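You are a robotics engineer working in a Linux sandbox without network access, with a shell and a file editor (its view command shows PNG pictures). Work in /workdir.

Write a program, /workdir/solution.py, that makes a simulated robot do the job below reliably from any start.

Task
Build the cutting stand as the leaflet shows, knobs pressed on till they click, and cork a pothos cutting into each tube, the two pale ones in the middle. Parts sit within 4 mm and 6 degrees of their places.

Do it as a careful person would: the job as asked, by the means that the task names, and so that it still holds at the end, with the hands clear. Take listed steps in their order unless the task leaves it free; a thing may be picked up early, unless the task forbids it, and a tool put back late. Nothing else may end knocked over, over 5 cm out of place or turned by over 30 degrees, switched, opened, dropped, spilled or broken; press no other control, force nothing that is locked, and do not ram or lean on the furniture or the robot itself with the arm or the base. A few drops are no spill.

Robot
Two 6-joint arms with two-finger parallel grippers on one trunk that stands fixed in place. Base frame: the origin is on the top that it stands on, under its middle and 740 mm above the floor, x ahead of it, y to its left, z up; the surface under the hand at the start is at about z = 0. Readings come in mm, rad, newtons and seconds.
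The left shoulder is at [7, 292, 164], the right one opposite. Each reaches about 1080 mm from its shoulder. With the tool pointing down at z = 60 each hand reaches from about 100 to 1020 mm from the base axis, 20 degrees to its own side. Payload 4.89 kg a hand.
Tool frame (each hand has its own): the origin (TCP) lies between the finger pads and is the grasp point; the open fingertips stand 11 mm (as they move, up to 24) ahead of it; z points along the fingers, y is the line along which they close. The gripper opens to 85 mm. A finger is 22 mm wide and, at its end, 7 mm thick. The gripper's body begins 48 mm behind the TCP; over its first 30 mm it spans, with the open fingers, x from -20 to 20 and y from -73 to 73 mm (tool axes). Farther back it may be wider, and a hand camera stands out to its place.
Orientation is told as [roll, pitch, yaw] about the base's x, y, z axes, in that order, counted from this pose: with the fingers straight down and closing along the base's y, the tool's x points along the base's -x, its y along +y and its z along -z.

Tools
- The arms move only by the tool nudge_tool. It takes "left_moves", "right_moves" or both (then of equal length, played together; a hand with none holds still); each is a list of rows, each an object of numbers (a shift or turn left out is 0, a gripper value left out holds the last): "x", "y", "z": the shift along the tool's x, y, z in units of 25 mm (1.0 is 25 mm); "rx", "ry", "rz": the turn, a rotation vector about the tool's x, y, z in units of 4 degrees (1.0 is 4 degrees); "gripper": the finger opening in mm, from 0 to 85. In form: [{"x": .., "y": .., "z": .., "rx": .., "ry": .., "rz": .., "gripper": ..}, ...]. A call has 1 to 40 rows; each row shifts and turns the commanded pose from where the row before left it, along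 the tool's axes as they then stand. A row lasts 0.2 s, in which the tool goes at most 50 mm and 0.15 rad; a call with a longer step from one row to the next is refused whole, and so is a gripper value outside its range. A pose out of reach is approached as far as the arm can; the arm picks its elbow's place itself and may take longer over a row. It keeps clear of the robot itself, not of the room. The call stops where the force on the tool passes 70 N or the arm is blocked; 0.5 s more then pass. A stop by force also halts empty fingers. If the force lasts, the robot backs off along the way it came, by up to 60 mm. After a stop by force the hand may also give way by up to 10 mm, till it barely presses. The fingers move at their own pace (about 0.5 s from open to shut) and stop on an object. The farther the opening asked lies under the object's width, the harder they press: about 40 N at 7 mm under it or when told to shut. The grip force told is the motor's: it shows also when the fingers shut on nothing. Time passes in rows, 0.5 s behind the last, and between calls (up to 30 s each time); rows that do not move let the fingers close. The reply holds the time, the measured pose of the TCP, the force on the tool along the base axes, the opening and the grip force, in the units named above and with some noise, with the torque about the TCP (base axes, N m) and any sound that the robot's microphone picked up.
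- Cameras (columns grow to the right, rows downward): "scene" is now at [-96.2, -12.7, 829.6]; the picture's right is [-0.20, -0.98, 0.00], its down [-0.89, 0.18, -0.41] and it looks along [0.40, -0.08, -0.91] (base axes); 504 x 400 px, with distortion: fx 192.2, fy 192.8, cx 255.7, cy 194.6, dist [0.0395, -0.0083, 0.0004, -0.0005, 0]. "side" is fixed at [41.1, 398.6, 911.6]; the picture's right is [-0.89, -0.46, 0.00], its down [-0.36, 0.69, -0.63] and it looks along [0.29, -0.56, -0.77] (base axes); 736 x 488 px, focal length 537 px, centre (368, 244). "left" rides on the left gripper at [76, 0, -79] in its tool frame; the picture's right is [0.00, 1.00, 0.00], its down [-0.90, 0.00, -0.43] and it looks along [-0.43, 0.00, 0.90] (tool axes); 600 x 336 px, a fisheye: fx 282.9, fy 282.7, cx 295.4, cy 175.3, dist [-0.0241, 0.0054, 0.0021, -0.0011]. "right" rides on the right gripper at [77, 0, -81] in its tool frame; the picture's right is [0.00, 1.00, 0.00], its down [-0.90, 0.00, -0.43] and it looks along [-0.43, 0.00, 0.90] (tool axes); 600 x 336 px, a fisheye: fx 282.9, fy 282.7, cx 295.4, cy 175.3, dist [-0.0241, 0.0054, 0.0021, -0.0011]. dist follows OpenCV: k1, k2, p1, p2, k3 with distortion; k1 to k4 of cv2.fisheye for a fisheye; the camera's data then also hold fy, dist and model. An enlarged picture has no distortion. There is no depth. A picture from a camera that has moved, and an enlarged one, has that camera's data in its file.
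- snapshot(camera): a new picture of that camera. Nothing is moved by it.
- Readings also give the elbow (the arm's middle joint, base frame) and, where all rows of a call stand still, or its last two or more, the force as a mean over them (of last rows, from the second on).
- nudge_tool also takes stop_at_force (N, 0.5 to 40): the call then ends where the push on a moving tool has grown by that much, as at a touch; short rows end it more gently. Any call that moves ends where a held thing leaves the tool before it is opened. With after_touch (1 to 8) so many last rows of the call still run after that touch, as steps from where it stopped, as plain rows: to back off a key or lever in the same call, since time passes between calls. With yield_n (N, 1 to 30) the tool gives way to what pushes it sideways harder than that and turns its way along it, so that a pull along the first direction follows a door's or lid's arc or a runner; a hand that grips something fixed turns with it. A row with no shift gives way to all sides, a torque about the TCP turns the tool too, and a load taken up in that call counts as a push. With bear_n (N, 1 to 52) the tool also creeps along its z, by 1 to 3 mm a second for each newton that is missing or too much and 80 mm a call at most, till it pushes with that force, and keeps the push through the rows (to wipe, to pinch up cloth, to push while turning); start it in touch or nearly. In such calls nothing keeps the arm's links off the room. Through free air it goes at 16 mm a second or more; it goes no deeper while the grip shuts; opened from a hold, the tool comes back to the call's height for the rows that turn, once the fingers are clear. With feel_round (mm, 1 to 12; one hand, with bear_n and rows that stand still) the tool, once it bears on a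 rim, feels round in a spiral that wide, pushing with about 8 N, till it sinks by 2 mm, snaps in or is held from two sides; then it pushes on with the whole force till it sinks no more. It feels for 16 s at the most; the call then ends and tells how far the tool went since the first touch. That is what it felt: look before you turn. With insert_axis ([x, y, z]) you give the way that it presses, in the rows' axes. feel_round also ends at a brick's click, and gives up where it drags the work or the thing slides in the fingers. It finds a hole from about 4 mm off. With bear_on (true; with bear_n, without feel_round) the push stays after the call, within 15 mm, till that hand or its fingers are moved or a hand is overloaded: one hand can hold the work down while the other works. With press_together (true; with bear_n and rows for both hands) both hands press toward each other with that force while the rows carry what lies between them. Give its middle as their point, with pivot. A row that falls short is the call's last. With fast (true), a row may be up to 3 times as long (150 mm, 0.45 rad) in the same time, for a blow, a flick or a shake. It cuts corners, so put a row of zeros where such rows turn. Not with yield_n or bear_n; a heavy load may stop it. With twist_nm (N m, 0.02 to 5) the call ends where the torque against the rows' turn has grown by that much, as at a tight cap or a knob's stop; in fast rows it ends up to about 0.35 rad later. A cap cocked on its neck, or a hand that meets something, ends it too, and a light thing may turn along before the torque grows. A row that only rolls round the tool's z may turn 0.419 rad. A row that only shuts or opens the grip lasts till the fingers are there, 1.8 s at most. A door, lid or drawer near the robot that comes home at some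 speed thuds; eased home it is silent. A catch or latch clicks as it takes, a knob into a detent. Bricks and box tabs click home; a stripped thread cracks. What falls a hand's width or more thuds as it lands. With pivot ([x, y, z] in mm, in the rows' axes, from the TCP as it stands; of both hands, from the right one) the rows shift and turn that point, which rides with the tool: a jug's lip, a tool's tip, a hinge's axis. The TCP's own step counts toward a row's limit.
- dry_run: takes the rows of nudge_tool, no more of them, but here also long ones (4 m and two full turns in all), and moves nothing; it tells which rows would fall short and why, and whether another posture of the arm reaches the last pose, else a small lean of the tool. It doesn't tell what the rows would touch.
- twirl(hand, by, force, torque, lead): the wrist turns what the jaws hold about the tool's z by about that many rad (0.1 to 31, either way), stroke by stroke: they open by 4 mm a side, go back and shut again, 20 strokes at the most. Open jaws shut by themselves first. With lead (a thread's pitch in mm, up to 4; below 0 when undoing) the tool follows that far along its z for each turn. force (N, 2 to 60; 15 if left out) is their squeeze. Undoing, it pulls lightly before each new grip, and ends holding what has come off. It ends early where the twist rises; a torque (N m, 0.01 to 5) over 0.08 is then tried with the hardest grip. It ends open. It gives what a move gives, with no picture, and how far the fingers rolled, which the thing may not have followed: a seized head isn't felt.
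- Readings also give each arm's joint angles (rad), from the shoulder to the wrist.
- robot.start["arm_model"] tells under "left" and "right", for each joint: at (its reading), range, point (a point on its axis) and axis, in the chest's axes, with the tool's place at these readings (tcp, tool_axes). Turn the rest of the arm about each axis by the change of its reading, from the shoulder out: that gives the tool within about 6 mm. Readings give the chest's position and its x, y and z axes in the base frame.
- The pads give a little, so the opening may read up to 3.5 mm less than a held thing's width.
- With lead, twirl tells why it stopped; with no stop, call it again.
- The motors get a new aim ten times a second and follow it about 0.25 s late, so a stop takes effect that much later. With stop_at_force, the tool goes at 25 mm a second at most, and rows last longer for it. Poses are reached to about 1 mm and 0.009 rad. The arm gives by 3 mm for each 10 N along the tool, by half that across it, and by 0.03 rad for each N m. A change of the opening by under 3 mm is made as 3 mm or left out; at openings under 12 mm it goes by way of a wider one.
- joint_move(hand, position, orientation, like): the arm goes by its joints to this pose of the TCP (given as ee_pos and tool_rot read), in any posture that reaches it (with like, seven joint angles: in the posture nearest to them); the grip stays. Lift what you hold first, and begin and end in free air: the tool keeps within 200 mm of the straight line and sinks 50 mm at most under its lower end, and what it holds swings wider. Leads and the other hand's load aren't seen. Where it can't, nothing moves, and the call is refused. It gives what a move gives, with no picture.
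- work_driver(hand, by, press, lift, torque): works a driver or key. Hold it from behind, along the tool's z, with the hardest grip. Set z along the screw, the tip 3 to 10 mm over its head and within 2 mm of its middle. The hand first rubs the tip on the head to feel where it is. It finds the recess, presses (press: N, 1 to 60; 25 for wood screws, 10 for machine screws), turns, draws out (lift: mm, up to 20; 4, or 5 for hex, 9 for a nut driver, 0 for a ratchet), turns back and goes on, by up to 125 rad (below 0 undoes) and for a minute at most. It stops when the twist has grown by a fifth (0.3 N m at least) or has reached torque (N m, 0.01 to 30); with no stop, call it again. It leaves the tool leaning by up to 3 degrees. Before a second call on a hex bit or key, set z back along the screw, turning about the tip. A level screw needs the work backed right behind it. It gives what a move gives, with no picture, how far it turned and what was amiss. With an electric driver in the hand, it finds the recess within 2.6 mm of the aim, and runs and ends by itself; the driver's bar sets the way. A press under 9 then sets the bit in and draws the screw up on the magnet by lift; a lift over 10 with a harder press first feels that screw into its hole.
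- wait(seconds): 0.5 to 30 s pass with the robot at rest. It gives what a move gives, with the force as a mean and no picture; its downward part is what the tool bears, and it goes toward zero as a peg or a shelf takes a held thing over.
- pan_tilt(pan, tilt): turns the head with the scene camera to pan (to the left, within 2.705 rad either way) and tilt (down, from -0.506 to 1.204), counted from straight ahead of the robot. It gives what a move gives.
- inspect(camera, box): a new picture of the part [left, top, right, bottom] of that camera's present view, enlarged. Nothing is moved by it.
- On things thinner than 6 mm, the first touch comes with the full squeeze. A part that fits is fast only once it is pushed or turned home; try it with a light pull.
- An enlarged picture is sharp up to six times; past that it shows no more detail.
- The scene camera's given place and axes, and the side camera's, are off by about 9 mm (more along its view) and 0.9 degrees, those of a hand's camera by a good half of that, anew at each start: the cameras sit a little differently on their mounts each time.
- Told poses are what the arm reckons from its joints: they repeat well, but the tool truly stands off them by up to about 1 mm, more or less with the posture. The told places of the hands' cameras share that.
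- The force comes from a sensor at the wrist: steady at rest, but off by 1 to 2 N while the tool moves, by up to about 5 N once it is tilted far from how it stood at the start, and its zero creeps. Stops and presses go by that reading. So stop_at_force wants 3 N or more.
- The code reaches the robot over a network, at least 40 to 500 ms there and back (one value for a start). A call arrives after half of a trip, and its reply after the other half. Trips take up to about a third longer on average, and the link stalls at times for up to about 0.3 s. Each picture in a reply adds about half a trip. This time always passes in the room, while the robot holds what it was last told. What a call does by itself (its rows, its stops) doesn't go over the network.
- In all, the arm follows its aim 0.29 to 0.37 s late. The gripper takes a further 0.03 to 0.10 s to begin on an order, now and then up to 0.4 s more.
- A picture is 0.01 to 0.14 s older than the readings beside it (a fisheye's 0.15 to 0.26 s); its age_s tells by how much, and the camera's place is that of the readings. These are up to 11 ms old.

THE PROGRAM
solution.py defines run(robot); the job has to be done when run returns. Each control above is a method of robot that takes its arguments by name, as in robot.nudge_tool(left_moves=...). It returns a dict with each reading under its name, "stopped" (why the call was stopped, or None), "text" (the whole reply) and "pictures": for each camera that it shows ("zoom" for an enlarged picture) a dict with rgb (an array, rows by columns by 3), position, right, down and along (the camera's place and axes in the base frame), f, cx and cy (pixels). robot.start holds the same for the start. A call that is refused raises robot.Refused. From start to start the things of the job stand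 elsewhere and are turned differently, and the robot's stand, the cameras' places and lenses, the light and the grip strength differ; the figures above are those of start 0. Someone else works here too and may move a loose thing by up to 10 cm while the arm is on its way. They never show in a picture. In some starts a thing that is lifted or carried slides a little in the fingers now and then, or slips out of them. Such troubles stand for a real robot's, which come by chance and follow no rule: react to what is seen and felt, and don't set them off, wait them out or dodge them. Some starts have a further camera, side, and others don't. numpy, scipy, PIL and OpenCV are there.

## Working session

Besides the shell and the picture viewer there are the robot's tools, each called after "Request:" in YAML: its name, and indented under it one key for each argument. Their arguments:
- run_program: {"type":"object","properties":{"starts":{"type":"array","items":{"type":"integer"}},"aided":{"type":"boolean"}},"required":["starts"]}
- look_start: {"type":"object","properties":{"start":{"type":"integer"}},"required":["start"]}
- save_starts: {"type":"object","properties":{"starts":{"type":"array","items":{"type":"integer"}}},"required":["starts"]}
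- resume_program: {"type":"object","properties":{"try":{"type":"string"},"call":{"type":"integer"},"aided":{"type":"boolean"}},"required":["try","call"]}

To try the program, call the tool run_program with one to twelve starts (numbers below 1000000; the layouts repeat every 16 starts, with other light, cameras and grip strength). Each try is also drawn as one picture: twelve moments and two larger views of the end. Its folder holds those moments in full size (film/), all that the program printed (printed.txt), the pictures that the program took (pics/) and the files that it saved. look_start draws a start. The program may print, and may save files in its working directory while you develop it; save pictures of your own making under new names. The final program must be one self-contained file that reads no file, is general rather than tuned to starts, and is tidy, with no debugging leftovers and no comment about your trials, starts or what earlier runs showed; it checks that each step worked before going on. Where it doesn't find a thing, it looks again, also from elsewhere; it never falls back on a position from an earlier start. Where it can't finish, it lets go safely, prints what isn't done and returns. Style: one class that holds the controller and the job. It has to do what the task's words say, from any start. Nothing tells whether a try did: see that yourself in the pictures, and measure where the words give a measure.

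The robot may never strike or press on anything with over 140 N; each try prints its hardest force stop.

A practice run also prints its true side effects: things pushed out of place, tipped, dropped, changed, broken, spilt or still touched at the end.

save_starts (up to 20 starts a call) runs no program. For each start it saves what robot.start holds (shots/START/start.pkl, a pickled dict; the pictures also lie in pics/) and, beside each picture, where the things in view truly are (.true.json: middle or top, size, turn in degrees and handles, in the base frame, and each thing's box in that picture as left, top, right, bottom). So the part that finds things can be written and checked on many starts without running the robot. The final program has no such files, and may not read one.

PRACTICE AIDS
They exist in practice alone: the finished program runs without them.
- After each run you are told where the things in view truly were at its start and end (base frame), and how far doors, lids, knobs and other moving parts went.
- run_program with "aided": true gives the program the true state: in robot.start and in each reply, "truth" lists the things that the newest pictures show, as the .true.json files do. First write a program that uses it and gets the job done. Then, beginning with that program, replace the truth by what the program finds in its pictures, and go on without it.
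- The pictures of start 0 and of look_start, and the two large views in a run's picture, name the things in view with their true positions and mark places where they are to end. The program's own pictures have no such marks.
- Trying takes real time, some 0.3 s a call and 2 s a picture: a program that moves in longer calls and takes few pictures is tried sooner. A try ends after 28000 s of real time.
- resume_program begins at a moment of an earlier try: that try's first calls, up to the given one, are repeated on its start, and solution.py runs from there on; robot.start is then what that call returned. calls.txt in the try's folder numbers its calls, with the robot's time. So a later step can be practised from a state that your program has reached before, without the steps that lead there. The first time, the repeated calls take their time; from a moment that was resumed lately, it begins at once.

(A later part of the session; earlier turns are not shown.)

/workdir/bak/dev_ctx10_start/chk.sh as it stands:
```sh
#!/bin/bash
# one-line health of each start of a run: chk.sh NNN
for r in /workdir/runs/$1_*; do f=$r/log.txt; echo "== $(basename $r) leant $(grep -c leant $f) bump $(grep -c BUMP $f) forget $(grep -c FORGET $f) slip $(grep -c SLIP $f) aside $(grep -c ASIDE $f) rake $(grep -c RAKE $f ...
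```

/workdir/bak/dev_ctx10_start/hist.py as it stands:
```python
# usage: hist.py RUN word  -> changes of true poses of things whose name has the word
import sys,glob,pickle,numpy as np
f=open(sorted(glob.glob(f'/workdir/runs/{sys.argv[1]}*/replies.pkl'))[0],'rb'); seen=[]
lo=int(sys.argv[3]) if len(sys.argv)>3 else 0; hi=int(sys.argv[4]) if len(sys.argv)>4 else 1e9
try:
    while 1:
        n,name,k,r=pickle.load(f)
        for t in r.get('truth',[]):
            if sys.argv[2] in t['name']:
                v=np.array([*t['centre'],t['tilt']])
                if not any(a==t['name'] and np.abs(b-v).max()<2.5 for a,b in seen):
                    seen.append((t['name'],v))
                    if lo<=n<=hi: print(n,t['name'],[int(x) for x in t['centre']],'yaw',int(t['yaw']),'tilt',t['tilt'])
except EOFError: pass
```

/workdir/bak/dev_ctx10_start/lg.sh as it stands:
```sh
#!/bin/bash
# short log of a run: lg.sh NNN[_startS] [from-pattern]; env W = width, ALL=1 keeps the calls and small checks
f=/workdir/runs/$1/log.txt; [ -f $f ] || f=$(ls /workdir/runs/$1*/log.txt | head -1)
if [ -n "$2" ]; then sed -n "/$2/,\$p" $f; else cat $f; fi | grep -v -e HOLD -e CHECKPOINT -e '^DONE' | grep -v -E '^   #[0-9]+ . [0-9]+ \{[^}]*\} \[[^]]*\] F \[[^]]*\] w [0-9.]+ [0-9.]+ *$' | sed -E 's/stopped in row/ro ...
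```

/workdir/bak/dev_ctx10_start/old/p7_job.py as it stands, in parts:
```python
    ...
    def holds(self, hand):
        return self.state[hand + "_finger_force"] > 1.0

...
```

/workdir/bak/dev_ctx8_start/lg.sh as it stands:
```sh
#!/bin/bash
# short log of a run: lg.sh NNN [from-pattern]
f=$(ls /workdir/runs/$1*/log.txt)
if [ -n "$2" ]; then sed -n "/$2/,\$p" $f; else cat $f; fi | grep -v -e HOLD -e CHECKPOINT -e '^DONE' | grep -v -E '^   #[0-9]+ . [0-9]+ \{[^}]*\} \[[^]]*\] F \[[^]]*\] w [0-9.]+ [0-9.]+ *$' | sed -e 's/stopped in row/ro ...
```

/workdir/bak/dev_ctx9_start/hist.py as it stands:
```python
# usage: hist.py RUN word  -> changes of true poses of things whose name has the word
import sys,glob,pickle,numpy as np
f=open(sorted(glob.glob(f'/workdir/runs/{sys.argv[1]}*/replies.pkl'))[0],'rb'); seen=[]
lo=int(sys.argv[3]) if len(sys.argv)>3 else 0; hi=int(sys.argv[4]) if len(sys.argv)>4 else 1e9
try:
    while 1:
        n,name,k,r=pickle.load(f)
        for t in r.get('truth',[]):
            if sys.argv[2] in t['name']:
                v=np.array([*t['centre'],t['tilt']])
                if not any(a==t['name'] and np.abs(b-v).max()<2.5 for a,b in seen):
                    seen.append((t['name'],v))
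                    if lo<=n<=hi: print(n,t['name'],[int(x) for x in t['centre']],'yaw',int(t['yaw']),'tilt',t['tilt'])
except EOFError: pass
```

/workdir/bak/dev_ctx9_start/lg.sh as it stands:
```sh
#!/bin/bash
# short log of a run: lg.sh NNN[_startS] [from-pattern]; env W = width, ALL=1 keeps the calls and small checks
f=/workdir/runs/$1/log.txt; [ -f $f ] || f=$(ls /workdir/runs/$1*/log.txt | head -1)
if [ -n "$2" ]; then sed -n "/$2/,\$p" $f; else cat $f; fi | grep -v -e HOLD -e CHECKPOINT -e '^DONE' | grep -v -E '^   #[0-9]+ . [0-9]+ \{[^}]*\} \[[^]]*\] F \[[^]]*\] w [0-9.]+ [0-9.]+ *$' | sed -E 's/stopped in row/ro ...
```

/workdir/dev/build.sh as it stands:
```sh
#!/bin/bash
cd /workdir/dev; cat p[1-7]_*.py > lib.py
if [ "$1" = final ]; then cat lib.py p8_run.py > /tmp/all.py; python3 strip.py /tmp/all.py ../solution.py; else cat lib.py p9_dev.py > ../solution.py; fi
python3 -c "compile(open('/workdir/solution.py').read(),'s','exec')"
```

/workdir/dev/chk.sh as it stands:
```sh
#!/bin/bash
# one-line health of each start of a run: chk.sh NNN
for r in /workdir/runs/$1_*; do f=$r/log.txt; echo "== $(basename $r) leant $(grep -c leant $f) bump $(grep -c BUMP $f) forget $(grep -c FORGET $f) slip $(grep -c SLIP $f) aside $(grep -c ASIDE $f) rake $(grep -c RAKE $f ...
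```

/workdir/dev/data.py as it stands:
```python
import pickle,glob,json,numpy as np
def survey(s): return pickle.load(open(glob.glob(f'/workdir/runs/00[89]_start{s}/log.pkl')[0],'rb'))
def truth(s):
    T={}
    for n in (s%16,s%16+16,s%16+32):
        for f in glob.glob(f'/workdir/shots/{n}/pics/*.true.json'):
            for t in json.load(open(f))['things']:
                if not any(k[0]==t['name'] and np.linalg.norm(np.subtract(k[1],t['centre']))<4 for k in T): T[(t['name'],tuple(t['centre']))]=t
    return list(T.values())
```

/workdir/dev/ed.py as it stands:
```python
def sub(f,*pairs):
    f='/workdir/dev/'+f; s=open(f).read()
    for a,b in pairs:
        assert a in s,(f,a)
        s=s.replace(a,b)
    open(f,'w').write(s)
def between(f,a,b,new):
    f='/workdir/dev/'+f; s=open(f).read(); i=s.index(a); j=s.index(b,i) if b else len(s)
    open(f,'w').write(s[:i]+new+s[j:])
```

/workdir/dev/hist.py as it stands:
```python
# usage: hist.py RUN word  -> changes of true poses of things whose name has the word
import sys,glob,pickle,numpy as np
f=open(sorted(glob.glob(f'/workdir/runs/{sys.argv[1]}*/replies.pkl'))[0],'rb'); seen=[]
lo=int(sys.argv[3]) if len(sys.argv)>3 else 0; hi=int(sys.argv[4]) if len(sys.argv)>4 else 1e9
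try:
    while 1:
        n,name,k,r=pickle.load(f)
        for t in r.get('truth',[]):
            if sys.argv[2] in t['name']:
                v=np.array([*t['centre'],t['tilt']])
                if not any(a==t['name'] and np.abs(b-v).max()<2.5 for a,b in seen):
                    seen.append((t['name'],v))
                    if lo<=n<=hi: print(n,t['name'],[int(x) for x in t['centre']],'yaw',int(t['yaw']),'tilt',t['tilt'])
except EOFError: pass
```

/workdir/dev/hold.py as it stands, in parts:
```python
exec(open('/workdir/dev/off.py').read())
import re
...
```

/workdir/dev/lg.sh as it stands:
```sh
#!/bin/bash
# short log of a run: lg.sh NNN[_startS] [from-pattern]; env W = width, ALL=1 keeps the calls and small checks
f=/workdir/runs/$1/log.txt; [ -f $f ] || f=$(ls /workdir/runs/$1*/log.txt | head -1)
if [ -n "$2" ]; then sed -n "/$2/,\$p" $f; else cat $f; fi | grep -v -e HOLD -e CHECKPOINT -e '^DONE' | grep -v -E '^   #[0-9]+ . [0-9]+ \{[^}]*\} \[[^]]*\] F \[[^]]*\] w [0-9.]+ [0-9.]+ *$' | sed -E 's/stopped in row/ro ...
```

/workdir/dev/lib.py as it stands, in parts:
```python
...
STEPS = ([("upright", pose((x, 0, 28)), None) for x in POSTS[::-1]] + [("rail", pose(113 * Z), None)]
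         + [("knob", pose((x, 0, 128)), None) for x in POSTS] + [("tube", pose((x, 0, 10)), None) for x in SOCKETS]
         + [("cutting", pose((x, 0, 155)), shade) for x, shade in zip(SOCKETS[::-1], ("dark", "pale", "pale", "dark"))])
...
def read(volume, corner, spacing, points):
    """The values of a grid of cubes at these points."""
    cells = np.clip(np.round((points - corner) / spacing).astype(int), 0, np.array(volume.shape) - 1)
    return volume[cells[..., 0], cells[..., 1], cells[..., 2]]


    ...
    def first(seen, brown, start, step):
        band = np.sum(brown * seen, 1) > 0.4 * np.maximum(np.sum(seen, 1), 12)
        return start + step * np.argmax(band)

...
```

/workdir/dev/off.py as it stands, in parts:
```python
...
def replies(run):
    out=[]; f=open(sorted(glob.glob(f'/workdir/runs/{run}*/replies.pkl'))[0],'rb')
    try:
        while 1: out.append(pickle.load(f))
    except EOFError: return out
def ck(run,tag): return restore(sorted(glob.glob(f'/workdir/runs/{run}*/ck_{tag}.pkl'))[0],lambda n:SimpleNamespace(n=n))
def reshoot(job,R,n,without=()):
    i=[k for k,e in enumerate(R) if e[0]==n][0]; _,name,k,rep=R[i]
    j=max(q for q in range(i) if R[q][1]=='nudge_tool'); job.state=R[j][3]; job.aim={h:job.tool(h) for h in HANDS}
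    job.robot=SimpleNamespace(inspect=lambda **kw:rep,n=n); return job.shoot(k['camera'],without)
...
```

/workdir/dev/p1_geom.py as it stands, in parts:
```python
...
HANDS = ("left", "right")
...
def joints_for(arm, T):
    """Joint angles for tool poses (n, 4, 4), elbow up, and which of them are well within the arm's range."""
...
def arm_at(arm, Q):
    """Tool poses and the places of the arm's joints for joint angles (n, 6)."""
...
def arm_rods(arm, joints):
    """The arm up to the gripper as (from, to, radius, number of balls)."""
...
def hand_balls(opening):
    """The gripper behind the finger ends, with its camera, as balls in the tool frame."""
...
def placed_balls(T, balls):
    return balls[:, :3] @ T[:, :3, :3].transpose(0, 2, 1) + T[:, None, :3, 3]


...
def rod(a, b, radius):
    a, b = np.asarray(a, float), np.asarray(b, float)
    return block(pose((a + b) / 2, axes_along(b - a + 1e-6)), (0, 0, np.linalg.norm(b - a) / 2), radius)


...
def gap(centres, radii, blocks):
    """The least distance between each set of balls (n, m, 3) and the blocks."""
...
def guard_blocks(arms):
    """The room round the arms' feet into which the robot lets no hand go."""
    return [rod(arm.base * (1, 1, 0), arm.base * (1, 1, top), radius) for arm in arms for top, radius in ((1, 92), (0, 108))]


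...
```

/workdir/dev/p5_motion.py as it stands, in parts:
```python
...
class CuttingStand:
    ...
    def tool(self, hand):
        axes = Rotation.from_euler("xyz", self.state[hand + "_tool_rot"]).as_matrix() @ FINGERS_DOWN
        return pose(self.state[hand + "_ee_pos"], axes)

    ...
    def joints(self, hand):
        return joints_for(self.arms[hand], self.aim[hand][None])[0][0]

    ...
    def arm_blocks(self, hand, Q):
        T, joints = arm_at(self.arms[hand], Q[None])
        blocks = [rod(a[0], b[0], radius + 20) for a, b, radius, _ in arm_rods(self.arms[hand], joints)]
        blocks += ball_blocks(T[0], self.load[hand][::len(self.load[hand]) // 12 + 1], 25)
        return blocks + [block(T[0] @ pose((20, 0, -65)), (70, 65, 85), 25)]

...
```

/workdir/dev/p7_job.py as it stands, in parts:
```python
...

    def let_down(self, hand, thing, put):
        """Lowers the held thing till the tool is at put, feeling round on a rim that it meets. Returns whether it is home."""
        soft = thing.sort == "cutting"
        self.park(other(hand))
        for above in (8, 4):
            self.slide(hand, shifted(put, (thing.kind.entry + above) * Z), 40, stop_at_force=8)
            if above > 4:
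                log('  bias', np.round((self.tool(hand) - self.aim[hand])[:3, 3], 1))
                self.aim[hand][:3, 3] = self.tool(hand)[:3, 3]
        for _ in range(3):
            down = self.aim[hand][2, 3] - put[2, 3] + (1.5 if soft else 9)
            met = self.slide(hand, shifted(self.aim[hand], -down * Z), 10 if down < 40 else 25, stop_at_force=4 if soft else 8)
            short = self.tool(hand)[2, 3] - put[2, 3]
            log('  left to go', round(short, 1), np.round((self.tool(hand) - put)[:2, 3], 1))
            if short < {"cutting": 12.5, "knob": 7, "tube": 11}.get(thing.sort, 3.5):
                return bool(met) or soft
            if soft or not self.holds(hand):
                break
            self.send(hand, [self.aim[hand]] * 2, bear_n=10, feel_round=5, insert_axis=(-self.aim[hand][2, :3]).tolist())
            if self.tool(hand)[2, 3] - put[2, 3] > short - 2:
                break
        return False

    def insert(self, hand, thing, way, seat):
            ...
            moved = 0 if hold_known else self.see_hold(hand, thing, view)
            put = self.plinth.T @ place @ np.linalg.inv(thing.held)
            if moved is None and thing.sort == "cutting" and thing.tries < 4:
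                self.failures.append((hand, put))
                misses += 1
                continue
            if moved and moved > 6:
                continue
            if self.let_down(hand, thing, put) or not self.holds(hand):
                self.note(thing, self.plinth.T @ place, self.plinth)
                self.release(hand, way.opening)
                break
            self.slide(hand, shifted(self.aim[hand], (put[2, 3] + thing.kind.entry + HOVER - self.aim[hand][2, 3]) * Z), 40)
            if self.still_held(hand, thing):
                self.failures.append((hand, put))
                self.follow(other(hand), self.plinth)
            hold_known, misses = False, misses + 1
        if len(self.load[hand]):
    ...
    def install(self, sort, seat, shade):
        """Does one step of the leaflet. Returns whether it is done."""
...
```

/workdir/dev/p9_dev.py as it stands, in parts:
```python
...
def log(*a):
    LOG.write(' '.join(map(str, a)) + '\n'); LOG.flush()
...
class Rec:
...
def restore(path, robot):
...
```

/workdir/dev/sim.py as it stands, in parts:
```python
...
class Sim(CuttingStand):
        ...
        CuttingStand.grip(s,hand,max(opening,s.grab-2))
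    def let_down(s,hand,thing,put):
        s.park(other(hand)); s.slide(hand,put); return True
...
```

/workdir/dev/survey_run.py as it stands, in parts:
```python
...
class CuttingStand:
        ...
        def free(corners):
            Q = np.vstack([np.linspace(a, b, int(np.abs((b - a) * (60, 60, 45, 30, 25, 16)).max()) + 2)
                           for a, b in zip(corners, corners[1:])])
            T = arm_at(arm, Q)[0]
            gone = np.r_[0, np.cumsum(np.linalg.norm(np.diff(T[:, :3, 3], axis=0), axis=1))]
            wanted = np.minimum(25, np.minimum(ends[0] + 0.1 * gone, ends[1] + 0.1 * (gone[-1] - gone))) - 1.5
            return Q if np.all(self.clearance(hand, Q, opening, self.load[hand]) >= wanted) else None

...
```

Request:
run_program:
  starts: [32,33,35,36]
  aided: true

```text
start 32: the program ran to its end; ended at 1313 s after 493 calls; force stops 0; side effects: none; picture: runs/040_start32/film.png
truly, at the start (base frame, mm): stand plinth middle [336.0, -36.0, 14.0], turned -89.0 degrees; wooden upright middle [422.0, -4.0, 9.0], turned 91.0 degrees; wooden upright middle [464.0, -182.0, 9.0], turned -126.0 degrees; tube rail middle [235.0, -57.0, 8.0], turned -88.0 degrees; glass tube middle [238.0, 208.0, 79.0], turned 91.0 degrees; glass tube middle [294.0, 208.0, 79.0], turned 91.0 degrees; glass tube middle [350.0, 209.0, 79.0], turned 91.0 degrees; glass tube middle [406.0, 210.0, 79.0], turned 91.0 degrees; dark pothos cutting middle [194.0, -364.0, 94.0], turned -144.0 degrees; pale pothos cutting middle [351.0, -456.0, 20.0], turned 104.0 degrees; pale pothos cutting middle [446.0, -486.0, 12.0], turned -24.0 degrees; dark pothos cutting middle [457.0, -281.0, 25.0], turned -18.0 degrees; brass knob middle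 [61.0, 91.0, 12.0], turned -89.0 degrees; brass knob middle [163.0, -32.0, 12.0], turned 65.0 degrees; cutting holder middle [347.0, -322.0, 51.0], turned -88.0 degrees; cutting stand leaflet middle [634.0, -115.0, 133.0], turned -91.0 degrees
truly, at the end (base frame, mm): stand plinth middle [336.0, -36.0, 14.0], turned -89.0 degrees; wooden upright middle [334.0, 119.0, 76.0], turned 91.0 degrees; wooden upright middle [338.0, -192.0, 76.0], turned -89.0 degrees; tube rail middle [336.0, -37.0, 121.0], turned -89.0 degrees; glass tube middle [337.0, -135.0, 83.0], turned 61.0 degrees; glass tube middle [336.0, -70.0, 83.0], turned 59.0 degrees; glass tube middle [336.0, -3.0, 83.0], turned 62.0 degrees; glass tube middle [334.0, 63.0, 83.0], turned 70.0 degrees; dark pothos cutting middle [336.0, -135.0, 159.0], turned -124.0 degrees; pale pothos cutting middle [330.0, -3.0, 154.0], turned 177.0 degrees; pale pothos cutting middle [334.0, -74.0, 154.0], turned -117.0 degrees; dark pothos cutting middle [334.0, 63.0, 159.0], turned -46.0 degrees; brass knob middle [334.0, 119.0, 140.0], turned -58.0 degrees; brass knob middle [338.0, -192.0, 140.0], turned 64.0 degrees

start 33: the program ran to its end; ended at 1849 s after 645 calls; force stops 0; side effects: none; picture: runs/040_start33/film.png
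truly, at the start (base frame, mm): stand plinth middle [360.0, -61.0, 14.0], turned -88.0 degrees; wooden upright middle [457.0, 76.0, 9.0], turned 94.0 degrees; wooden upright middle [458.0, -173.0, 9.0], turned -101.0 degrees; tube rail middle [229.0, -70.0, 8.0], turned -89.0 degrees; glass tube middle [209.0, 183.0, 79.0], turned 90.0 degrees; glass tube middle [265.0, 183.0, 79.0], turned 90.0 degrees; glass tube middle [321.0, 184.0, 79.0], turned 90.0 degrees; glass tube middle [377.0, 184.0, 79.0], turned 90.0 degrees; dark pothos cutting middle [303.0, -261.0, 15.0], turned 82.0 degrees; pale pothos cutting middle [224.0, -372.0, 19.0], turned 24.0 degrees; pale pothos cutting middle [456.0, -321.0, 101.0], turned -172.0 degrees; dark pothos cutting middle [568.0, -301.0, 14.0], turned -131.0 degrees; brass knob middle [101.0, 106.0, 12.0], turned 169.0 degrees; brass knob middle [156.0, 42.0, 12.0], turned 129.0 degrees; cutting holder middle [354.0, -320.0, 51.0], turned -90.0 degrees; cutting stand leaflet middle [630.0, -38.0, 133.0], turned -90.0 degrees
truly, at the end (base frame, mm): stand plinth middle [360.0, -61.0, 14.0], turned -88.0 degrees; wooden upright middle [355.0, 94.0, 76.0], turned 92.0 degrees; wooden upright middle [364.0, -216.0, 76.0], turned -88.0 degrees; tube rail middle [360.0, -61.0, 121.0], turned -88.0 degrees; glass tube middle [362.0, -160.0, 83.0], turned 63.0 degrees; glass tube middle [360.0, -94.0, 83.0], turned 63.0 degrees; glass tube middle [358.0, -28.0, 83.0], turned 77.0 degrees; glass tube middle [356.0, 38.0, 83.0], turned 77.0 degrees; dark pothos cutting middle [356.0, 38.0, 159.0], turned 127.0 degrees; pale pothos cutting middle [361.0, -89.0, 154.0], turned 73.0 degrees; pale pothos cutting middle [360.0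, -33.0, 154.0], turned -62.0 degrees; dark pothos cutting middle [363.0, -160.0, 159.0], turned -122.0 degrees; brass knob middle [355.0, 94.0, 140.0], turned -161.0 degrees; brass knob middle [364.0, -216.0, 140.0], turned 87.0 degrees

start 35: the program ran to its end; ended at 1321 s after 478 calls; force stops 0; side effects: none; picture: runs/040_start35/film.png
truly, at the start (base frame, mm): stand plinth middle [351.0, 20.0, 14.0], turned -80.0 degrees; wooden upright middle [495.0, 94.0, 9.0], turned 93.0 degrees; wooden upright middle [479.0, -93.0, 9.0], turned -93.0 degrees; tube rail middle [231.0, 27.0, 8.0], turned -89.0 degrees; glass tube middle [302.0, 292.0, 79.0], turned 107.0 degrees; glass tube middle [356.0, 309.0, 79.0], turned 107.0 degrees; glass tube middle [409.0, 325.0, 79.0], turned 107.0 degrees; glass tube middle [463.0, 342.0, 79.0], turned 107.0 degrees; dark pothos cutting middle [113.0, -241.0, 14.0], turned -83.0 degrees; pale pothos cutting middle [313.0, -220.0, 101.0], turned -175.0 degrees; pale pothos cutting middle [418.0, -340.0, 12.0], turned 124.0 degrees; dark pothos cutting middle [118.0, -124.0, 14.0], turned 104.0 degrees; brass knob middle [179.0, 344.0, 12.0], turned -160.0 degrees; brass knob middle [131.0, 160.0, 12.0], turned 31.0 degrees; board stack leaflet middle [628.0, 610.0, 133.0], turned -90.0 degrees; cutting holder middle [354.0, -220.0, 51.0], turned -90.0 degrees
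truly, at the end (base frame, mm): stand plinth middle [351.0, 20.0, 14.0], turned -80.0 degrees; wooden upright middle [323.0, 172.0, 76.0], turned 100.0 degrees; wooden upright middle [379.0, -133.0, 76.0], turned -79.0 degrees; tube rail middle [351.0, 20.0, 121.0], turned -80.0 degrees; glass tube middle [369.0, -77.0, 83.0], turned 56.0 degrees; glass tube middle [356.0, -12.0, 83.0], turned 56.0 degrees; glass tube middle [345.0, 53.0, 83.0], turned 71.0 degrees; glass tube middle [333.0, 117.0, 83.0], turned 70.0 degrees; dark pothos cutting middle [369.0, -77.0, 159.0], turned 130.0 degrees; pale pothos cutting middle [352.0, -10.0, 154.0], turned 162.0 degrees; pale pothos cutting middle [348.0, 48.0, 154.0], turned -67.0 degrees; dark pothos cutting middle [332.0, 117.0, 159.0], turned 157.0 degrees; brass knob middle [323.0, 172.0, 140.0], turned 180.0 degrees; brass knob middle [379.0, -133.0, 140.0], turned 70.0 degrees

start 36: the program ran to its end; ended at 1169 s after 508 calls; force stops 0; side effects: none; picture: runs/040_start36/film.png
truly, at the start (base frame, mm): stand plinth middle [346.0, 52.0, 14.0], turned -94.0 degrees; wooden upright middle [457.0, 191.0, 9.0], turned 96.0 degrees; wooden upright middle [471.0, -41.0, 9.0], turned -92.0 degrees; tube rail middle [229.0, 9.0, 8.0], turned -89.0 degrees; glass tube middle [266.0, 348.0, 79.0], turned 88.0 degrees; glass tube middle [322.0, 347.0, 79.0], turned 88.0 degrees; glass tube middle [378.0, 345.0, 79.0], turned 88.0 degrees; glass tube middle [434.0, 343.0, 79.0], turned 88.0 degrees; dark pothos cutting middle [153.0, -123.0, 14.0], turned -133.0 degrees; pale pothos cutting middle [114.0, 23.0, 33.0], turned 48.0 degrees; pale pothos cutting middle [626.0, -215.0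, 12.0], turned -6.0 degrees; dark pothos cutting middle [357.0, -277.0, 21.0], turned -151.0 degrees; brass knob middle [91.0, 25.0, 12.0], turned 49.0 degrees; brass knob middle [88.0, 195.0, 12.0], turned 147.0 degrees; board stack leaflet middle [628.0, 610.0, 133.0], turned -90.0 degrees; spacer batten middle [496.0, 530.0, 10.0], turned -180.0 degrees
truly, at the end (base frame, mm): stand plinth middle [346.0, 52.0, 14.0], turned -94.0 degrees; wooden upright middle [336.0, -103.0, 76.0], turned -94.0 degrees; wooden upright middle [356.0, 206.0, 76.0], turned 87.0 degrees; tube rail middle [346.0, 51.0, 121.0], turned -94.0 degrees; glass tube middle [352.0, 150.0, 83.0], turned 36.0 degrees; glass tube middle [348.0, 84.0, 83.0], turned 42.0 degrees; glass tube middle [345.0, 19.0, 83.0], turned 41.0 degrees; glass tube middle [340.0, -47.0, 83.0], turned 41.0 degrees; dark pothos cutting middle [351.0, 150.0, 159.0], turned 46.0 degrees; pale pothos cutting middle [352.0, 87.0, 154.0], turned 39.0 degrees; pale pothos cutting middle [346.0, 24.0, 154.0], turned 69.0 degrees; dark pothos cutting middle [340.0, -47.0, 159.0], turned -133.0 degrees; brass knob middle [356.0, 206.0, 140.0], turned 31.0 degrees; brass knob middle [336.0, -103.0, 140.0], turned 158.0 degrees
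```

```bash
cd /workdir; dev/chk.sh 040; grep -c "out of reach" runs/040*/log.txt; dev/lg.sh 040_start33 | grep -v -E 'heights|bias|seated|\* ' | cut -c1-150 | head -90
```

```text
== 040_start32 leant 0 bump 0 forget 1 slip 0 aside 4 rake 1 shove 1 graspfail 0 noway 1 search 1 reach 18 thud 0 real 1245
0.5 15.1 -1.5 0.2 0.6 1.4 -0.8 -1.2 -0.7 -0.4 4.7 3.8 4.3 -0.9 
== 040_start33 leant 0 bump 2 forget 1 slip 0 aside 10 rake 1 shove 4 graspfail 0 noway 5 search 1 reach 27 thud 1 real 1677
0.5 0.1 13.3 0.2 1.4 1.6 -0.2 -0.0 -0.3 0.1 4.7 2.8 7.2 5.3 
== 040_start35 leant 0 bump 0 forget 0 slip 0 aside 5 rake 3 shove 0 graspfail 0 noway 0 search 0 reach 18 thud 0 real 1231
-0.3 16.5 0.3 -0.0 1.1 1.4 -0.2 -0.5 -1.1 -0.9 4.0 4.1 -1.6 1.5 
== 040_start36 leant 0 bump 0 forget 2 slip 1 aside 3 rake 0 shove 0 graspfail 0 noway 0 search 4 reach 17 thud 1 real 1164
20.0 3.1 16.1 -0.4 0.0 1.6 1.7 0.1 1.8 -0.2 -0.1 3.5 3.6 4.1 4.2 
runs/040_start32/log.txt:0
runs/040_start33/log.txt:2
runs/040_start35/log.txt:0
runs/040_start36/log.txt:0
 holder first (352.0 -322.0 0.0|z 0.00 0.00 1.00)
 discover upright [(0.92, '(467.7 -126.1 9.0|z -0.20 -0.98 0.00)'), (0.77, '(460.5 28.9 9.0|z -0.07 1.00 0.00)'), (0.51, '(756.1 393.8 6.5|z 0.82 0.57
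 discover knob [(0.83, '(154.9 42.3 0.0|z 0.00 0.00 1.00)'), (0.81, '(99.9 107.0 0.0|z 0.00 0.00 1.00)'), (0.3, '(457.5 -326.3 0.0|z 0.00 0.00 1.00)')
 discover c[(0.9, '(222.3 -371.3 14.0|z -0.77 0.63 0.07)'), (0.77, '(297.6 -259.5 14.6|z 0.98 -0.16 0.12)'), (0.6, '(571.0 -304.7 13.2|z -0.67 0.73 0.
 examine c14 (571.3 -304.6 13.3|z -0.67 0.73 0.12) 0.94 [0.4 0.5]
 examine c15 (461.7 -318.1 100.8|z 0.01 0.01 1.00) 0.67 [15.2 66.8]
 examine c13 (297.2 -259.5 14.3|z 0.98 -0.16 0.13) 0.91 [0.5 0.1]
ASIDE c13 None
SHOVE 3 -1.17 [ 18. -30. 0.]
 reach holder 0 left w 44 66 tilt 0 (353.4 -320.6 110.1|z 0.00 0.00 -1.00) score -1.17 [ 18. -30. 0.]
 follow holder 0 (371.1 -348.6 0.0|z 0.00 0.00 1.00) 0.97 [1.4 0.2]
 examine c13 (297.0 -261.1 14.3|z 0.98 -0.17 0.13) 0.89 [1.7 0.4]
ASIDE c13 None
SHOVE 0 None None
RAKE c13 1.25 [-35. 29. 0.] [ -8. 19. 107.]
 reach c13 left w 3 3 tilt 66 (409.0 -286.4 39.2|z -0.39 -0.47 -0.79) score 1.25 [-35. 29. 0.]
 examine c13 (288.1 -262.1 13.6|z 0.99 -0.10 0.14) 0.89 [ 14.7 167.7]
ASIDE c13 0.63
 reach c13 right w 27 49 tilt 90 (294.0 -257.7 33.2|z 0.10 -0.27 -0.96) score 0.63 [ 0. 0. 60.]
 set down c13 (120.0 -110.0 17.0|z -0.00 -0.99 0.12)
STEP 0
 examine upright 9 (460.1 28.7 9.0|z -0.06 1.00 0.00) 0.51 [0.5 0.2]
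 reach upright 9 left w 36 58 tilt 60 (456.0 91.6 28.1|z 0.03 -0.50 -0.87) score 3.13 [ 0. 0. 60.]
 examine upright 9 (443.1 -24.8 9.0|z 0.03 1.00 0.00) 0.72 [56.1 5.3]
 reach upright 9 left w 36 45.0 tilt 60 (445.3 52.2 28.1|z -0.01 -0.50 -0.87) score 2.86 [ 0. 0. 60.]
STEP 1
 examine upright 8 (467.6 -125.2 9.0|z -0.20 -0.98 0.00) 0.95 [0.9 0.1]
ASIDE upright 8 1.45
 reach upright 8 right w 36 58 tilt 90 (457.3 -176.2 25.6|z -0.00 0.00 -1.00) score 1.45 [ 0. 0. 60.]
 set down upright 8 (570.0 -470.0 9.0|z -1.00 0.00 0.00)
 examine upright 8 (569.6 -469.3 9.0|z -1.00 -0.00 0.00) 0.83 [0.8 0.1]
 reach upright 8 right w 36 58 tilt 60 (506.6 -469.4 28.1|z 0.50 0.00 -0.87) score 3.71 [ 0. 0. 60.]
 examine rail 7 (228.8 -69.6 0.0|z 0.00 0.00 1.00) 1.0 [0.3 0. ]
 reach rail 7 right w 46 68 tilt 0 (228.8 -69.6 24.3|z 0.00 0.00 -1.00) score 4.0 [ 0. 0. 60.]
 examine knob 10 (155.6 42.6 -0.0|z 0.00 0.00 1.00) 0.82 [0.8 0.1]
 examine knob 11 (100.7 106.5 -0.0|z 0.00 0.00 1.00) 0.74 [0.9 0. ]
STEP 9
 examine c13 (115.4 -108.0 14.7|z -0.04 -0.99 0.11) 0.9 [5.5 2.4]
 reach c13 left w 27 49 tilt 68 (115.0 -119.6 28.4|z 0.01 0.27 -0.96) score 3.34 [ 0. 0. 60.]
 see hold 3 0.75 [-0.2 0.7 0.4 -0.1 -0.4 0.3] [(0.75, 1), (0.26, 10), (0.56, 8), (0.01, 28), (0.03, 28), (0.01, 44), (0.07, 44), (0.01, 60), (0.1, 60)
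STEP 10
 examine c15 (479.0 -346.5 100.6|z 0.00 0.00 1.00) 0.8 [ 1.4 131.8]
 reach c15 right w 27 49 tilt 80 (481.7 -331.1 118.7|z -0.17 -0.97 -0.17) score 1.23 [ 0. 0. 106.]
 see hold 3 0.83 [ 0.5 -0.2 3.3 -0. 7. 0.5] [(0.82, 1), (0.52, 7), (0.83, 7), (0.02, 28), (0.03, 28), (0.01, 44), (0.13, 44), (0.01, 60), (0.11, 60), 
 no put
 set down c15 (210.0 -20.0 17.0|z 0.00 0.99 0.12)
 examine c15 (209.9 -18.7 13.7|z -0.03 0.99 0.11) 0.91 [3.5 1.7]
 reach c15 right w 27 49 tilt 68 (209.5 -7.1 27.5|z 0.01 -0.27 -0.96) score 3.8 [ 0. 0. 60.]
 see hold 3 0.84 [ 0. 0.3 -0. 0.1 -0.1 -0.2] [(0.84, 0), (0.63, 8), (0.02, 14), (0.02, 28), (0.03, 28), (0.01, 44), (0.13, 44), (0.01, 60), (0.14, 60)
STEP 11
 examine c12 (215.2 -396.4 14.4|z -0.57 0.82 0.08) 0.93 [26.1 67. ]
ASIDE c12 None
SHOVE 21 0.65 [18. 30. 0.]
 reach holder 0 right w 44 66 tilt 0 (371.1 -348.6 110.1|z 0.00 0.00 -1.00) score 0.65 [18. 30. 0.]
 follow holder 0 (388.5 -317.9 0.0|z 0.00 0.00 1.00) 0.98 [0.7 0.1]
 examine c12 (215.6 -396.1 14.1|z -0.56 0.82 0.09) 0.94 [0.6 0.7]
ASIDE c12 0.77
 reach c12 left w 27 49 tilt 90 (212.0 -390.8 30.6|z -0.05 0.08 -1.00) score 0.77 [ 0. 0. 60.]
 no way to the grasp
 examine c12 (215.5 -396.2 13.8|z -0.56 0.82 0.10) 0.94 [0.4 0.1]
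ASIDE c12 0.31
 reach c12 right w 27 49 tilt 105 (218.8 -392.4 32.0|z -0.40 0.15 -0.90) score 0.31 [ 0. 0. 60.]
 #489 r 15 {} [321.8, -289.3, 226.1] F [-0.9, 1.0, 0.5] w 23.2 0.0 heard: thud / row 6 (right hand): the held thing left the tool; 
 not brought row 6 (right hand): the held thing left the tool; [252. 18.]
 FORGET c12 [ 322. -289. 0.]
 search c[ 286. -223. 18.]
 discover c[(0.89, '(320.4 -389.3 12.7|z -1.00 0.05 0.05)')]
 examine c29 (321.0 -388.9 13.2|z -0.99 0.07 0.10) 0.94 [0.9 3.1]
 reach c29 left w 27 36.0 tilt 68 (307.2 -392.5 31.9|z 0.30 0.22 -0.93) score 0.88 [ 0. 0. 60.]
 BUMP left out of reach
 no way to the grasp
 examine c29 (320.2 -389.1 13.6|z -0.99 0.07 0.11) 0.95 [0.9 0.8]
 reach c29 left w 27 36.0 tilt 68 (306.6 -392.7 32.5|z 0.29 0.22 -0.93) score 0.2 [ 0. 0. 60.]
 BUMP left out of reach
 no way to the grasp
 examine c29 (320.2 -388.7 14.2|z -0.99 0.07 0.10) 0.89 [0.7 0.7]
ASIDE c29 0.23
 reach c29 right w 27 49 tilt 90 (313.7 -393.3 33.6|z -0.08 0.27 -0.96) score 0.23 [ 0. 0. 60.]
 set down c29 (210.0 -50.0 17.0|z -0.00 -0.99 0.12)
 examine c29 (214.9 -48.5 13.7|z 0.01 -0.99 0.14) 0.94 [6.1 1.2]
 reach c29 right w 27 49 tilt 62 (215.1 -61.0 27.3|z -0.00 0.34 -0.94) score 3.68 [ 0. 0. 60.]
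 see hold 3 0.71 [ 0.2 0.8 -0.4 -0.2 0.6 0.4] [(0.71, 1), (0.02, 14), (0.14, 14), (0.02, 28), (0.13, 28), (0.01, 44), (0.14, 44), (0.01, 60), (0.15, 6
STEP 12
 examine c14 (571.5 -303.3 13.8|z -0.68 0.72 0.11) 0.94 [1.5 1. ]
ASIDE c14 None
SHOVE 16 1.96 [-35. 0. 0.]
 reach holder 0 right w 44 66 tilt 0 (388.5 -317.9 110.1|z 0.00 0.00 -1.00) score 1.96 [-35. 0. 0.]
 follow holder 0 (354.6 -317.5 0.0|z 0.00 0.00 1.00) 0.93 [1.2 0.1]
 examine c14 (571.3 -302.7 13.5|z -0.68 0.72 0.12) 0.93 [0.7 0.2]
ASIDE c14 1.38
```

```bash
cd /workdir; for r in runs/040_* runs/038_* runs/037_*; do echo "== $r"; sed -n '/^STEP 0/,/^STEP 3/p' $r/log.txt | grep -E "bias|left to go|track|seated|reach " | sed -E 's/\(.*\) score.*//; s/ +/ /g' | tr -d '\n' | sed 's/ reach/\n/g' | cut -c1-260; echo; done | grep -E "==|go 1[0-9]\.|go 2[0-9]\."
```

```text
== runs/040_start32
 upright 8 right w 36 58 tilt 60  track plinth 2 0.92 [0.05 0.05 0.17] bias [ 1. -0.6 -1. ] left to go 15.1 [0.1 0.4] left to go -1.5 [ 0.5 -2.4] seated upright 8 1 0.82 [-0.2 -0.5 0.2 0.6 -0. 0. ]
== runs/040_start33
 rail 7 right w 46 68 tilt 0  track plinth 2 -1.0 [0. 0. 0.] bias [-1.1 -1.1 0.8] left to go 13.3 [-0.1 0.2] left to go 0.2 [-1.7 -5. ] seated rail 7 1 0.81 [-0.2 -0.3 0.2 -0.2 -0. -0.5]
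== runs/040_start35
 upright 9 right w 36 58 tilt 60  track plinth 2 0.52 [-0.03 0.07 -0.07] bias [0. 0. 0.] left to go 16.5 [0. 0.4] left to go 0.3 [-1. 0.3] seated upright 9 1 0.84 [-0.2 -0.4 0.1 0.3 0.1 0.1]
== runs/040_start36
 upright 8 left w 36 45.0 tilt 60  track plinth 2 0.84 [ 0.03 -0.24 -0.07] bias [-0.1 1.1 0.4] left to go 20.0 [ 0.4 -0.5] left to go 3.1 [0.1 0.6] seated upright 8 1 0.91 [-0.4 0.5 -0.7 -0.3 0. -0. ]
 upright 9 right w 36 58 tilt 60  track plinth 2 0.69 [-0.03 0.08 -0.11] bias [0.1 0.6 1.2] left to go 16.1 [-0.5 -0.7] left to go -0.4 [0.9 2.1] seated upright 9 1 0.85 [ 0.1 -0.3 0.7 0.4 -0. -0. ]
== runs/038_start22
== runs/038_start23
== runs/038_start26
 upright 8 left w 36 58 tilt 60  track plinth 2 0.86 [-0.09 0.05 0.21] bias [ 0.6 -0.6 0.3] left to go 16.1 [-0. 0.2] left to go -2.4 [-3.4 5.2] seated upright 8 1 0.12 [ 0.5 0. 0.5 -0. 0.2 0.1] seated upright 8 3 0.09 [ 0.5 0.1 0.4 -0.1 0.4 0.1]
 upright 18 left w 36 58 tilt 60  track plinth 2 0.95 [-0.03 -0.07 -0.03] bias [ 0.6 -0.1 0.4] left to go 16.0 [-0.5 -0.3] left to go -1.4 [ 2.8 -0.4] seated upright 18 1 0.84 [ 0.4 0.3 0.4 -0.5 0.1 0. ]
== runs/038_start27
== runs/037_start18
 upright 9 left w 36 58 tilt 60  track plinth 2 0.92 [-0.07 0.15 0.21] bias [-0.4 -0.1 1.2] left to go 16.9 [0.8 0.1] left to go 0.6 [-0.4 0.8] seated upright 9 1 0.95 [-0. 1.1 0. -1. -0.2 0.1]
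== runs/037_start21
== runs/037_start25
== runs/037_start46
```

```bash
cd /workdir; cat > /tmp/a.py <<'E'
exec(open('/workdir/dev/off.py').read())
R=replies('040_start33'); job=ck('040_start33','s10'); arm=job.arms['left']
for e in R:
    if e[1]=='nudge_tool' and 'out of reach' in e[3]['text']:
        print(e[0],[l for l in e[3]['text'].split('\n') if 'out of reach' in l][0][:260])
        job.state=e[3]; job.aim={h:job.tool(h) for h in HANDS}; T=job.tool('left')[None]; Q=joints_for(arm,T)[0]; _,j=arm_at(arm,Q); rods=arm_rods(arm,j); print(np.round(Q,2),np.round(T[0,:3,3]),np.round(job.joints('right'),2))
        ob=dict(job.blocks); ob={'mast':job.blocks['trunk'][:4],'rfoot':job.blocks['trunk'][6:]}
        for i,b in enumerate(job.arm_blocks('right',job.joints('right'))): ob[f'r{i}']=[b]
        for i,(a,b,rad,n) in enumerate(rods):
            c=np.linspace(a[0],b[0],30)[None]
            print(i,sorted((round(float(gap(c,np.full(30,rad),bl)[0])),name) for name,bl in ob.items())[:2])
        hb=hand_balls(50); print('hand',sorted((round(float(gap(placed_balls(T,hb),hb[:,3],bl)[0])),name) for name,bl in ob.items())[:2])
E
python /tmp/a.py
```

```text
506 left hand out of reach, approached as far as the arm can: row 32 (row 32: the arm would meet the robot's body; short by 11.0 mm and 0.035 rad)
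[[ 1.22  1.13  0.46  1.48  1.92 -1.97]] [ 308. -396.   99.] [ 0.3  -0.45  1.25  0.8   1.57 -0.  ]
0 [(1000, 'mast'), (1000, 'r0')]
1 [(37, 'mast'), (1000, 'r0')]
2 [(21, 'mast'), (1000, 'r0')]
3 [(145, 'r7'), (170, 'mast')]
4 [(1000, 'mast'), (1000, 'r0')]
5 [(1000, 'mast'), (1000, 'r0')]
6 [(1000, 'mast'), (1000, 'r0')]
hand [(91, 'rfoot'), (103, 'r0')]
515 left hand out of reach, approached as far as the arm can: row 16 (row 16: the arm would meet the robot's body; short by 4.0 mm and 0.087 rad)
[[1.22 1.13 0.51 1.55 1.87 1.24]] [ 299. -404.   84.] [ 0.3  -0.45  1.25  0.8   1.57  0.  ]
0 [(1000, 'mast'), (1000, 'r0')]
1 [(38, 'mast'), (1000, 'r0')]
2 [(21, 'mast'), (1000, 'r0')]
3 [(151, 'r7'), (171, 'mast')]
4 [(1000, 'mast'), (1000, 'r0')]
5 [(101, 'r0'), (111, 'rfoot')]
6 [(1000, 'mast'), (1000, 'r0')]
hand [(50, 'rfoot'), (65, 'r0')]
```

```bash
cd /workdir; ALL=1 W=200 dev/lg.sh 038_start26 "STEP 0" | sed -n 1,42p; python dev/hist.py 038_start26 upright | cut -c1-120 | head -20; for r in runs/03[1-4]_*; do sed -n '/^STEP 0/,/^STEP 3/p' $r/log.txt | grep "left to go" | awk '{printf "%s ", $4}'; echo -n "| "; done
```

```text
STEP 0
 examine upright 8 (469.1 -13.4 9.0|z 0.00 1.00 0.00) 0.79 [0.5 0.3]
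 reach upright 8 left w 36 58 tilt 60 (469.2 49.6 28.1|z -0.00 -0.50 -0.87) score 3.04 [ 0. 0. 60.]
 in place 0.99
 track plinth 2 0.86 [-0.09 0.05 0.21]
 bias [ 0.6 -0.6 0.3]
 #112 l 15 {'stop_at_force': 8} [374.8, 57.8, 107.1] F [0.1, -0.2, 5.1] w 36.0 31.6 row 5 (left hand): FORCE
 left to go 16.1 [-0. 0.2]
 #113 l 2 {'bear_n': 10, 'feel_round': 5, 'insert_axis': [0.8679203628474034, -0.0, 0.49670337602520037]} [371.4, 63.4, 88.9] F [-1.4, -0.1, 6.5] w 36.0 30.6 the left tool went since the first touch: 
 #114 l 4 {'stop_at_force': 8} [371.4, 62.8, 88.6] F [-0.3, 0.2, 5.1] w 36.0 31.1 row 4 (left hand): FORCE
 left to go -2.4 [-3.4 5.2]
 seated upright 8 1 0.12 [ 0.5 0. 0.5 -0. 0.2 0.1]
 seated upright 8 3 0.09 [ 0.5 0.1 0.4 -0.1 0.4 0.1]
 examine upright 8 (397.8 -41.4 18.0|z -0.23 -0.97 0.00) 0.35 [120. 122.6]
 FORGET upright 8 [378. 76. 28.]
 discover upright [(0.47, '(366.1 31.8 37.0|z 0.16 0.99 0.00)'), (0.46, '(458.8 -88.3 37.0|z 0.08 -1.00 0.00)'), (0.38, '(383.2 -41.0 37.0|z -0.17 -0.99 0.00)'), (0.3, '(375.8 25.5 18.0|z 0.16 0.99 0.
 search upright [436. 103. 18.]
 discover upright [(0.7, '(377.6 101.3 37.0|z -0.17 -0.99 0.00)'), (0.44, '(382.9 -84.8 18.7|z -0.14 -0.99 -0.02)'), (0.15, '(316.4 -99.1 18.0|z 0.42 -0.91 0.00)'), (0.1, '(380.4 -85.8 37.0|z -0.35 -0
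 examine upright 18 (377.4 101.2 37.0|z -0.17 -0.99 0.00) 0.79 [0.2 0.2]
 reach upright 18 left w 36 58 tilt 60 (364.6 25.2 56.1|z 0.08 0.49 -0.87) score 3.37 [ 0. 0. 60.]
 in place 0.79
 track plinth 2 0.95 [-0.03 -0.07 -0.03]
 bias [ 0.6 -0.1 0.4]
 #147 l 15 {'stop_at_force': 8} [374.2, 56.2, 121.4] F [-0.4, 0.1, 5.2] w 36.0 31.1 row 6 (left hand): FORCE
 left to go 16.0 [-0.5 -0.3]
 #148 l 2 {'bear_n': 10, 'feel_round': 5, 'insert_axis': [0.8669252209174771, -0.004984299149250804, 0.4984133004838201]} [377.9, 56.3, 104.1] F [-8.4, 4.2, 10.9] w 36.0 31.4 the left tool went since 
 #149 l 4 {'stop_at_force': 8} [377.5, 56.1, 104.0] F [0.1, -0.4, 5.3] w 36.0 31.2 row 3 (left hand): FORCE
 left to go -1.4 [ 2.8 -0.4]
 seated upright 18 1 0.84 [ 0.4 0.3 0.4 -0.5 0.1 0. ]
STEP 1
 examine upright 9 (468.7 -105.1 9.0|z 0.00 -1.00 0.00) 0.78 [0.7 0.1]
 reach upright 9 right w 36 45.0 tilt 60 (468.9 -168.2 28.1|z -0.00 0.50 -0.87) score 2.72 [ 0. 0. 60.]
 in place 0.9
 track plinth 2 0.84 [-0.03 0. -0.14]
 bias [-1. -0.1 0.3]
 #169 r 15 {'stop_at_force': 8} [332.6, -210.1, 90.8] F [-1.6, 0.9, 4.6] w 36.0 31.5 row 13 (right hand): FORCE
 left to go -0.7 [0.3 0.1]
 seated upright 9 1 0.88 [ 0.2 -0.3 -0.3 0.2 -0.2 -0.1]
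STEP 2
 examine rail 7 (229.3 -69.7 0.0|z 0.00 0.00 1.00) 1.0 [0.8 0.1]
 reach rail 7 left w 46 68 tilt 0 (229.3 -69.7 24.3|z 0.00 0.00 -1.00) score 4.0 [ 0. 0. 60.]
 in place 0.97
1 wooden upright [469, 34, 9] yaw 90 tilt 90
1 wooden upright [469, -153, 9] yaw -90 tilt 90
107 wooden upright [470, 33, 67] yaw 87 tilt 86
108 wooden upright [380, 81, 105] yaw 81 tilt 12
110 wooden upright [379, 82, 99] yaw 81 tilt 12
111 wooden upright [379, 83, 95] yaw 81 tilt 12
112 wooden upright [379, 83, 91] yaw 81 tilt 12
113 wooden upright [376, 90, 75] yaw 80 tilt 22
115 wooden upright [370, 54, 37] yaw -71 tilt 90
142 wooden upright [370, 55, 97] yaw -35 tilt 90
143 wooden upright [378, 76, 105] yaw -99 tilt 0
145 wooden upright [378, 76, 100] yaw -99 tilt 0
146 wooden upright [377, 76, 95] yaw -99 tilt 0
147 wooden upright [377, 76, 91] yaw -99 tilt 0
148 wooden upright [380, 76, 76] yaw -98 tilt 2
164 wooden upright [469, -153, 69] yaw -165 tilt 90
165 wooden upright [329, -230, 106] yaw -99 tilt 0
167 wooden upright [328, -230, 100] yaw -99 tilt 0
168 wooden upright [329, -229, 96] yaw -99 tilt 0
169 wooden upright [329, -230, 76] yaw -99 tilt 0
-0.9 16.6 0.3 -0.1 | 1.3 18.1 3.2 | 0.9 0.1 -0.2 | -0.7 17.2 1.0 0.1 | -0.0 -0.1 -8.1 -7.7 -9.1 -7.9 -6.5 -7.6 -0.3 | 0.7 17.3 1.3 -0.1 | 6.3 17.3 1.0 16.7 0.5 0.0 | 16.0 -0.2 18.2 16.0 0.1 -0.2 | 0.8 -0.2 -0.1 | 16.7 0.8 16.8 0.7 4.3 0.7 | 16.3 0.3 -0.1 -0.1 | 2.2 3.9 0.4 0.1 | 15.9 0.0 17.2 0.7 0.0 | 0.7 16.5 0.3 -0.3 | 
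```

```bash
cd /workdir; cat > /tmp/e.py <<'E'
exec(open('/workdir/dev/ed.py').read())
sub('p1_geom.py',
 ('''    """The room round the arms' feet into which the robot lets no hand go."""
    return [rod(arm.base * (1, 1, 0), arm.base * (1, 1, top), radius) for arm in arms for top, radius in ((1, 92), (0, 108))]
''','''    """The room round the mast and the arms' feet that the robot itself keeps free."""
    feet = [rod(arm.base * (1, 1, 0), arm.base * (1, 1, top), radius) for arm in arms for top, radius in ((1, 92), (0, 108))]
    return feet + [rod((-37, 0, 250), (-155, 0, 760), 42)]
'''))
sub('p7_job.py',
 ('''    def let_down(self, hand, thing, put):
        """Lowers the held thing till the tool is at put, feeling round on a rim that it meets. Returns whether it is home."""
''','''    def let_down(self, hand, thing, put, feel):
        """Lowers the held thing till the tool is at put, and may feel round on a rim that it meets. Returns whether it is home."""
'''),
 ("if soft or not self.holds(hand):","if not (feel and self.holds(hand)):"),
 ('''            if self.let_down(hand, thing, put) or not self.holds(hand):
''','''            # An upright that sits askew in the fingers would tip over while it is felt round: it is looked at first.
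            feel = thing.sort != "cutting" and (thing.sort != "upright" or misses > 0)
            if self.let_down(hand, thing, put, feel) or not self.holds(hand):
'''))
sub('sim.py',("def let_down(s,hand,thing,put):","def let_down(s,hand,thing,put,feel):"))
E
python /tmp/e.py; dev/build.sh; grep CHECKPOINT runs/038_start26/log.txt | head -4; grep CHECKPOINT runs/040_start36/log.txt | head -4; cat > dev/script.py <<'E'
job=restore('/workdir/runs/038_start26/ck_clear.pkl', lambda n: Rec(robot,n))
job.blocks['guard']=guard_blocks(job.arms.values())
for step in STEPS[:3]: log('STEP',job.install(*step))
E
```

```text
CHECKPOINT stock call 57 t 172.7
CHECKPOINT clear call 95 t 286.3
CHECKPOINT s0 call 152 t 447.3
CHECKPOINT s1 call 172 t 491.9
CHECKPOINT stock call 55 t 152.4
CHECKPOINT clear call 83 t 214.6
CHECKPOINT s0 call 105 t 265.0
CHECKPOINT s1 call 142 t 347.4
```

Request:
resume_program:
  try: "038_start26"
  call: 95
  aided: true

```text
start 26: the program ran to its end; ended at 637 s after 138 calls; force stops 0; side effects: none; picture: runs/041_start26/film.png
truly, at the start (base frame, mm): stand plinth middle [354.0, -77.0, 14.0], turned -99.0 degrees; wooden upright middle [469.0, 34.0, 9.0], turned 90.0 degrees; wooden upright middle [469.0, -153.0, 9.0], turned -90.0 degrees; tube rail middle [229.0, -70.0, 8.0], turned -89.0 degrees; glass tube middle [232.0, 187.0, 79.0], turned 98.0 degrees; glass tube middle [287.0, 195.0, 79.0], turned 98.0 degrees; glass tube middle [343.0, 202.0, 79.0], turned 98.0 degrees; glass tube middle [398.0, 210.0, 79.0], turned 98.0 degrees; dark pothos cutting middle [167.0, -154.0, 19.0], turned -46.0 degrees; pale pothos cutting middle [145.0, -140.0, 20.0], turned 38.0 degrees; pale pothos cutting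 middle [453.0, -483.0, 12.0], turned 167.0 degrees; dark pothos cutting middle [601.0, -249.0, 16.0], turned 140.0 degrees; brass knob middle [84.0, 203.0, 12.0], turned -26.0 degrees; brass knob middle [113.0, -50.0, 12.0], turned 47.0 degrees; cutting stand leaflet middle [620.0, -32.0, 133.0], turned -94.0 degrees; cutting holder middle [354.0, -320.0, 51.0], turned -90.0 degrees
truly, at the end (base frame, mm): stand plinth middle [354.0, -77.0, 14.0], turned -99.0 degrees; wooden upright middle [330.0, -230.0, 76.0], turned -99.0 degrees; wooden upright middle [378.0, 76.0, 76.0], turned 81.0 degrees; tube rail middle [354.0, -78.0, 121.0], turned -99.0 degrees; glass tube middle [232.0, 187.0, 79.0], turned 98.0 degrees; glass tube middle [287.0, 195.0, 79.0], turned 98.0 degrees; glass tube middle [343.0, 202.0, 79.0], turned 98.0 degrees; glass tube middle [398.0, 210.0, 79.0], turned 98.0 degrees; dark pothos cutting middle [335.0, -470.0, 14.0], turned 140.0 degrees; pale pothos cutting middle [117.0, 132.0, 12.0], turned 137.0 degrees; pale pothos cutting middle [453.0, -483.0, 12.0], turned 167.0 degrees; dark pothos cutting middle [601.0, -249.0, 16.0], turned 140.0 degrees; brass knob middle [84.0, 203.0, 12.0], turned -26.0 degrees; brass knob middle [113.0, -50.0, 12.0], turned 47.0 degrees; cutting holder middle [354.0, -320.0, 51.0], turned -90.0 degrees; cutting stand leaflet middle [620.0, -32.0, 133.0], turned -94.0 degrees
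```

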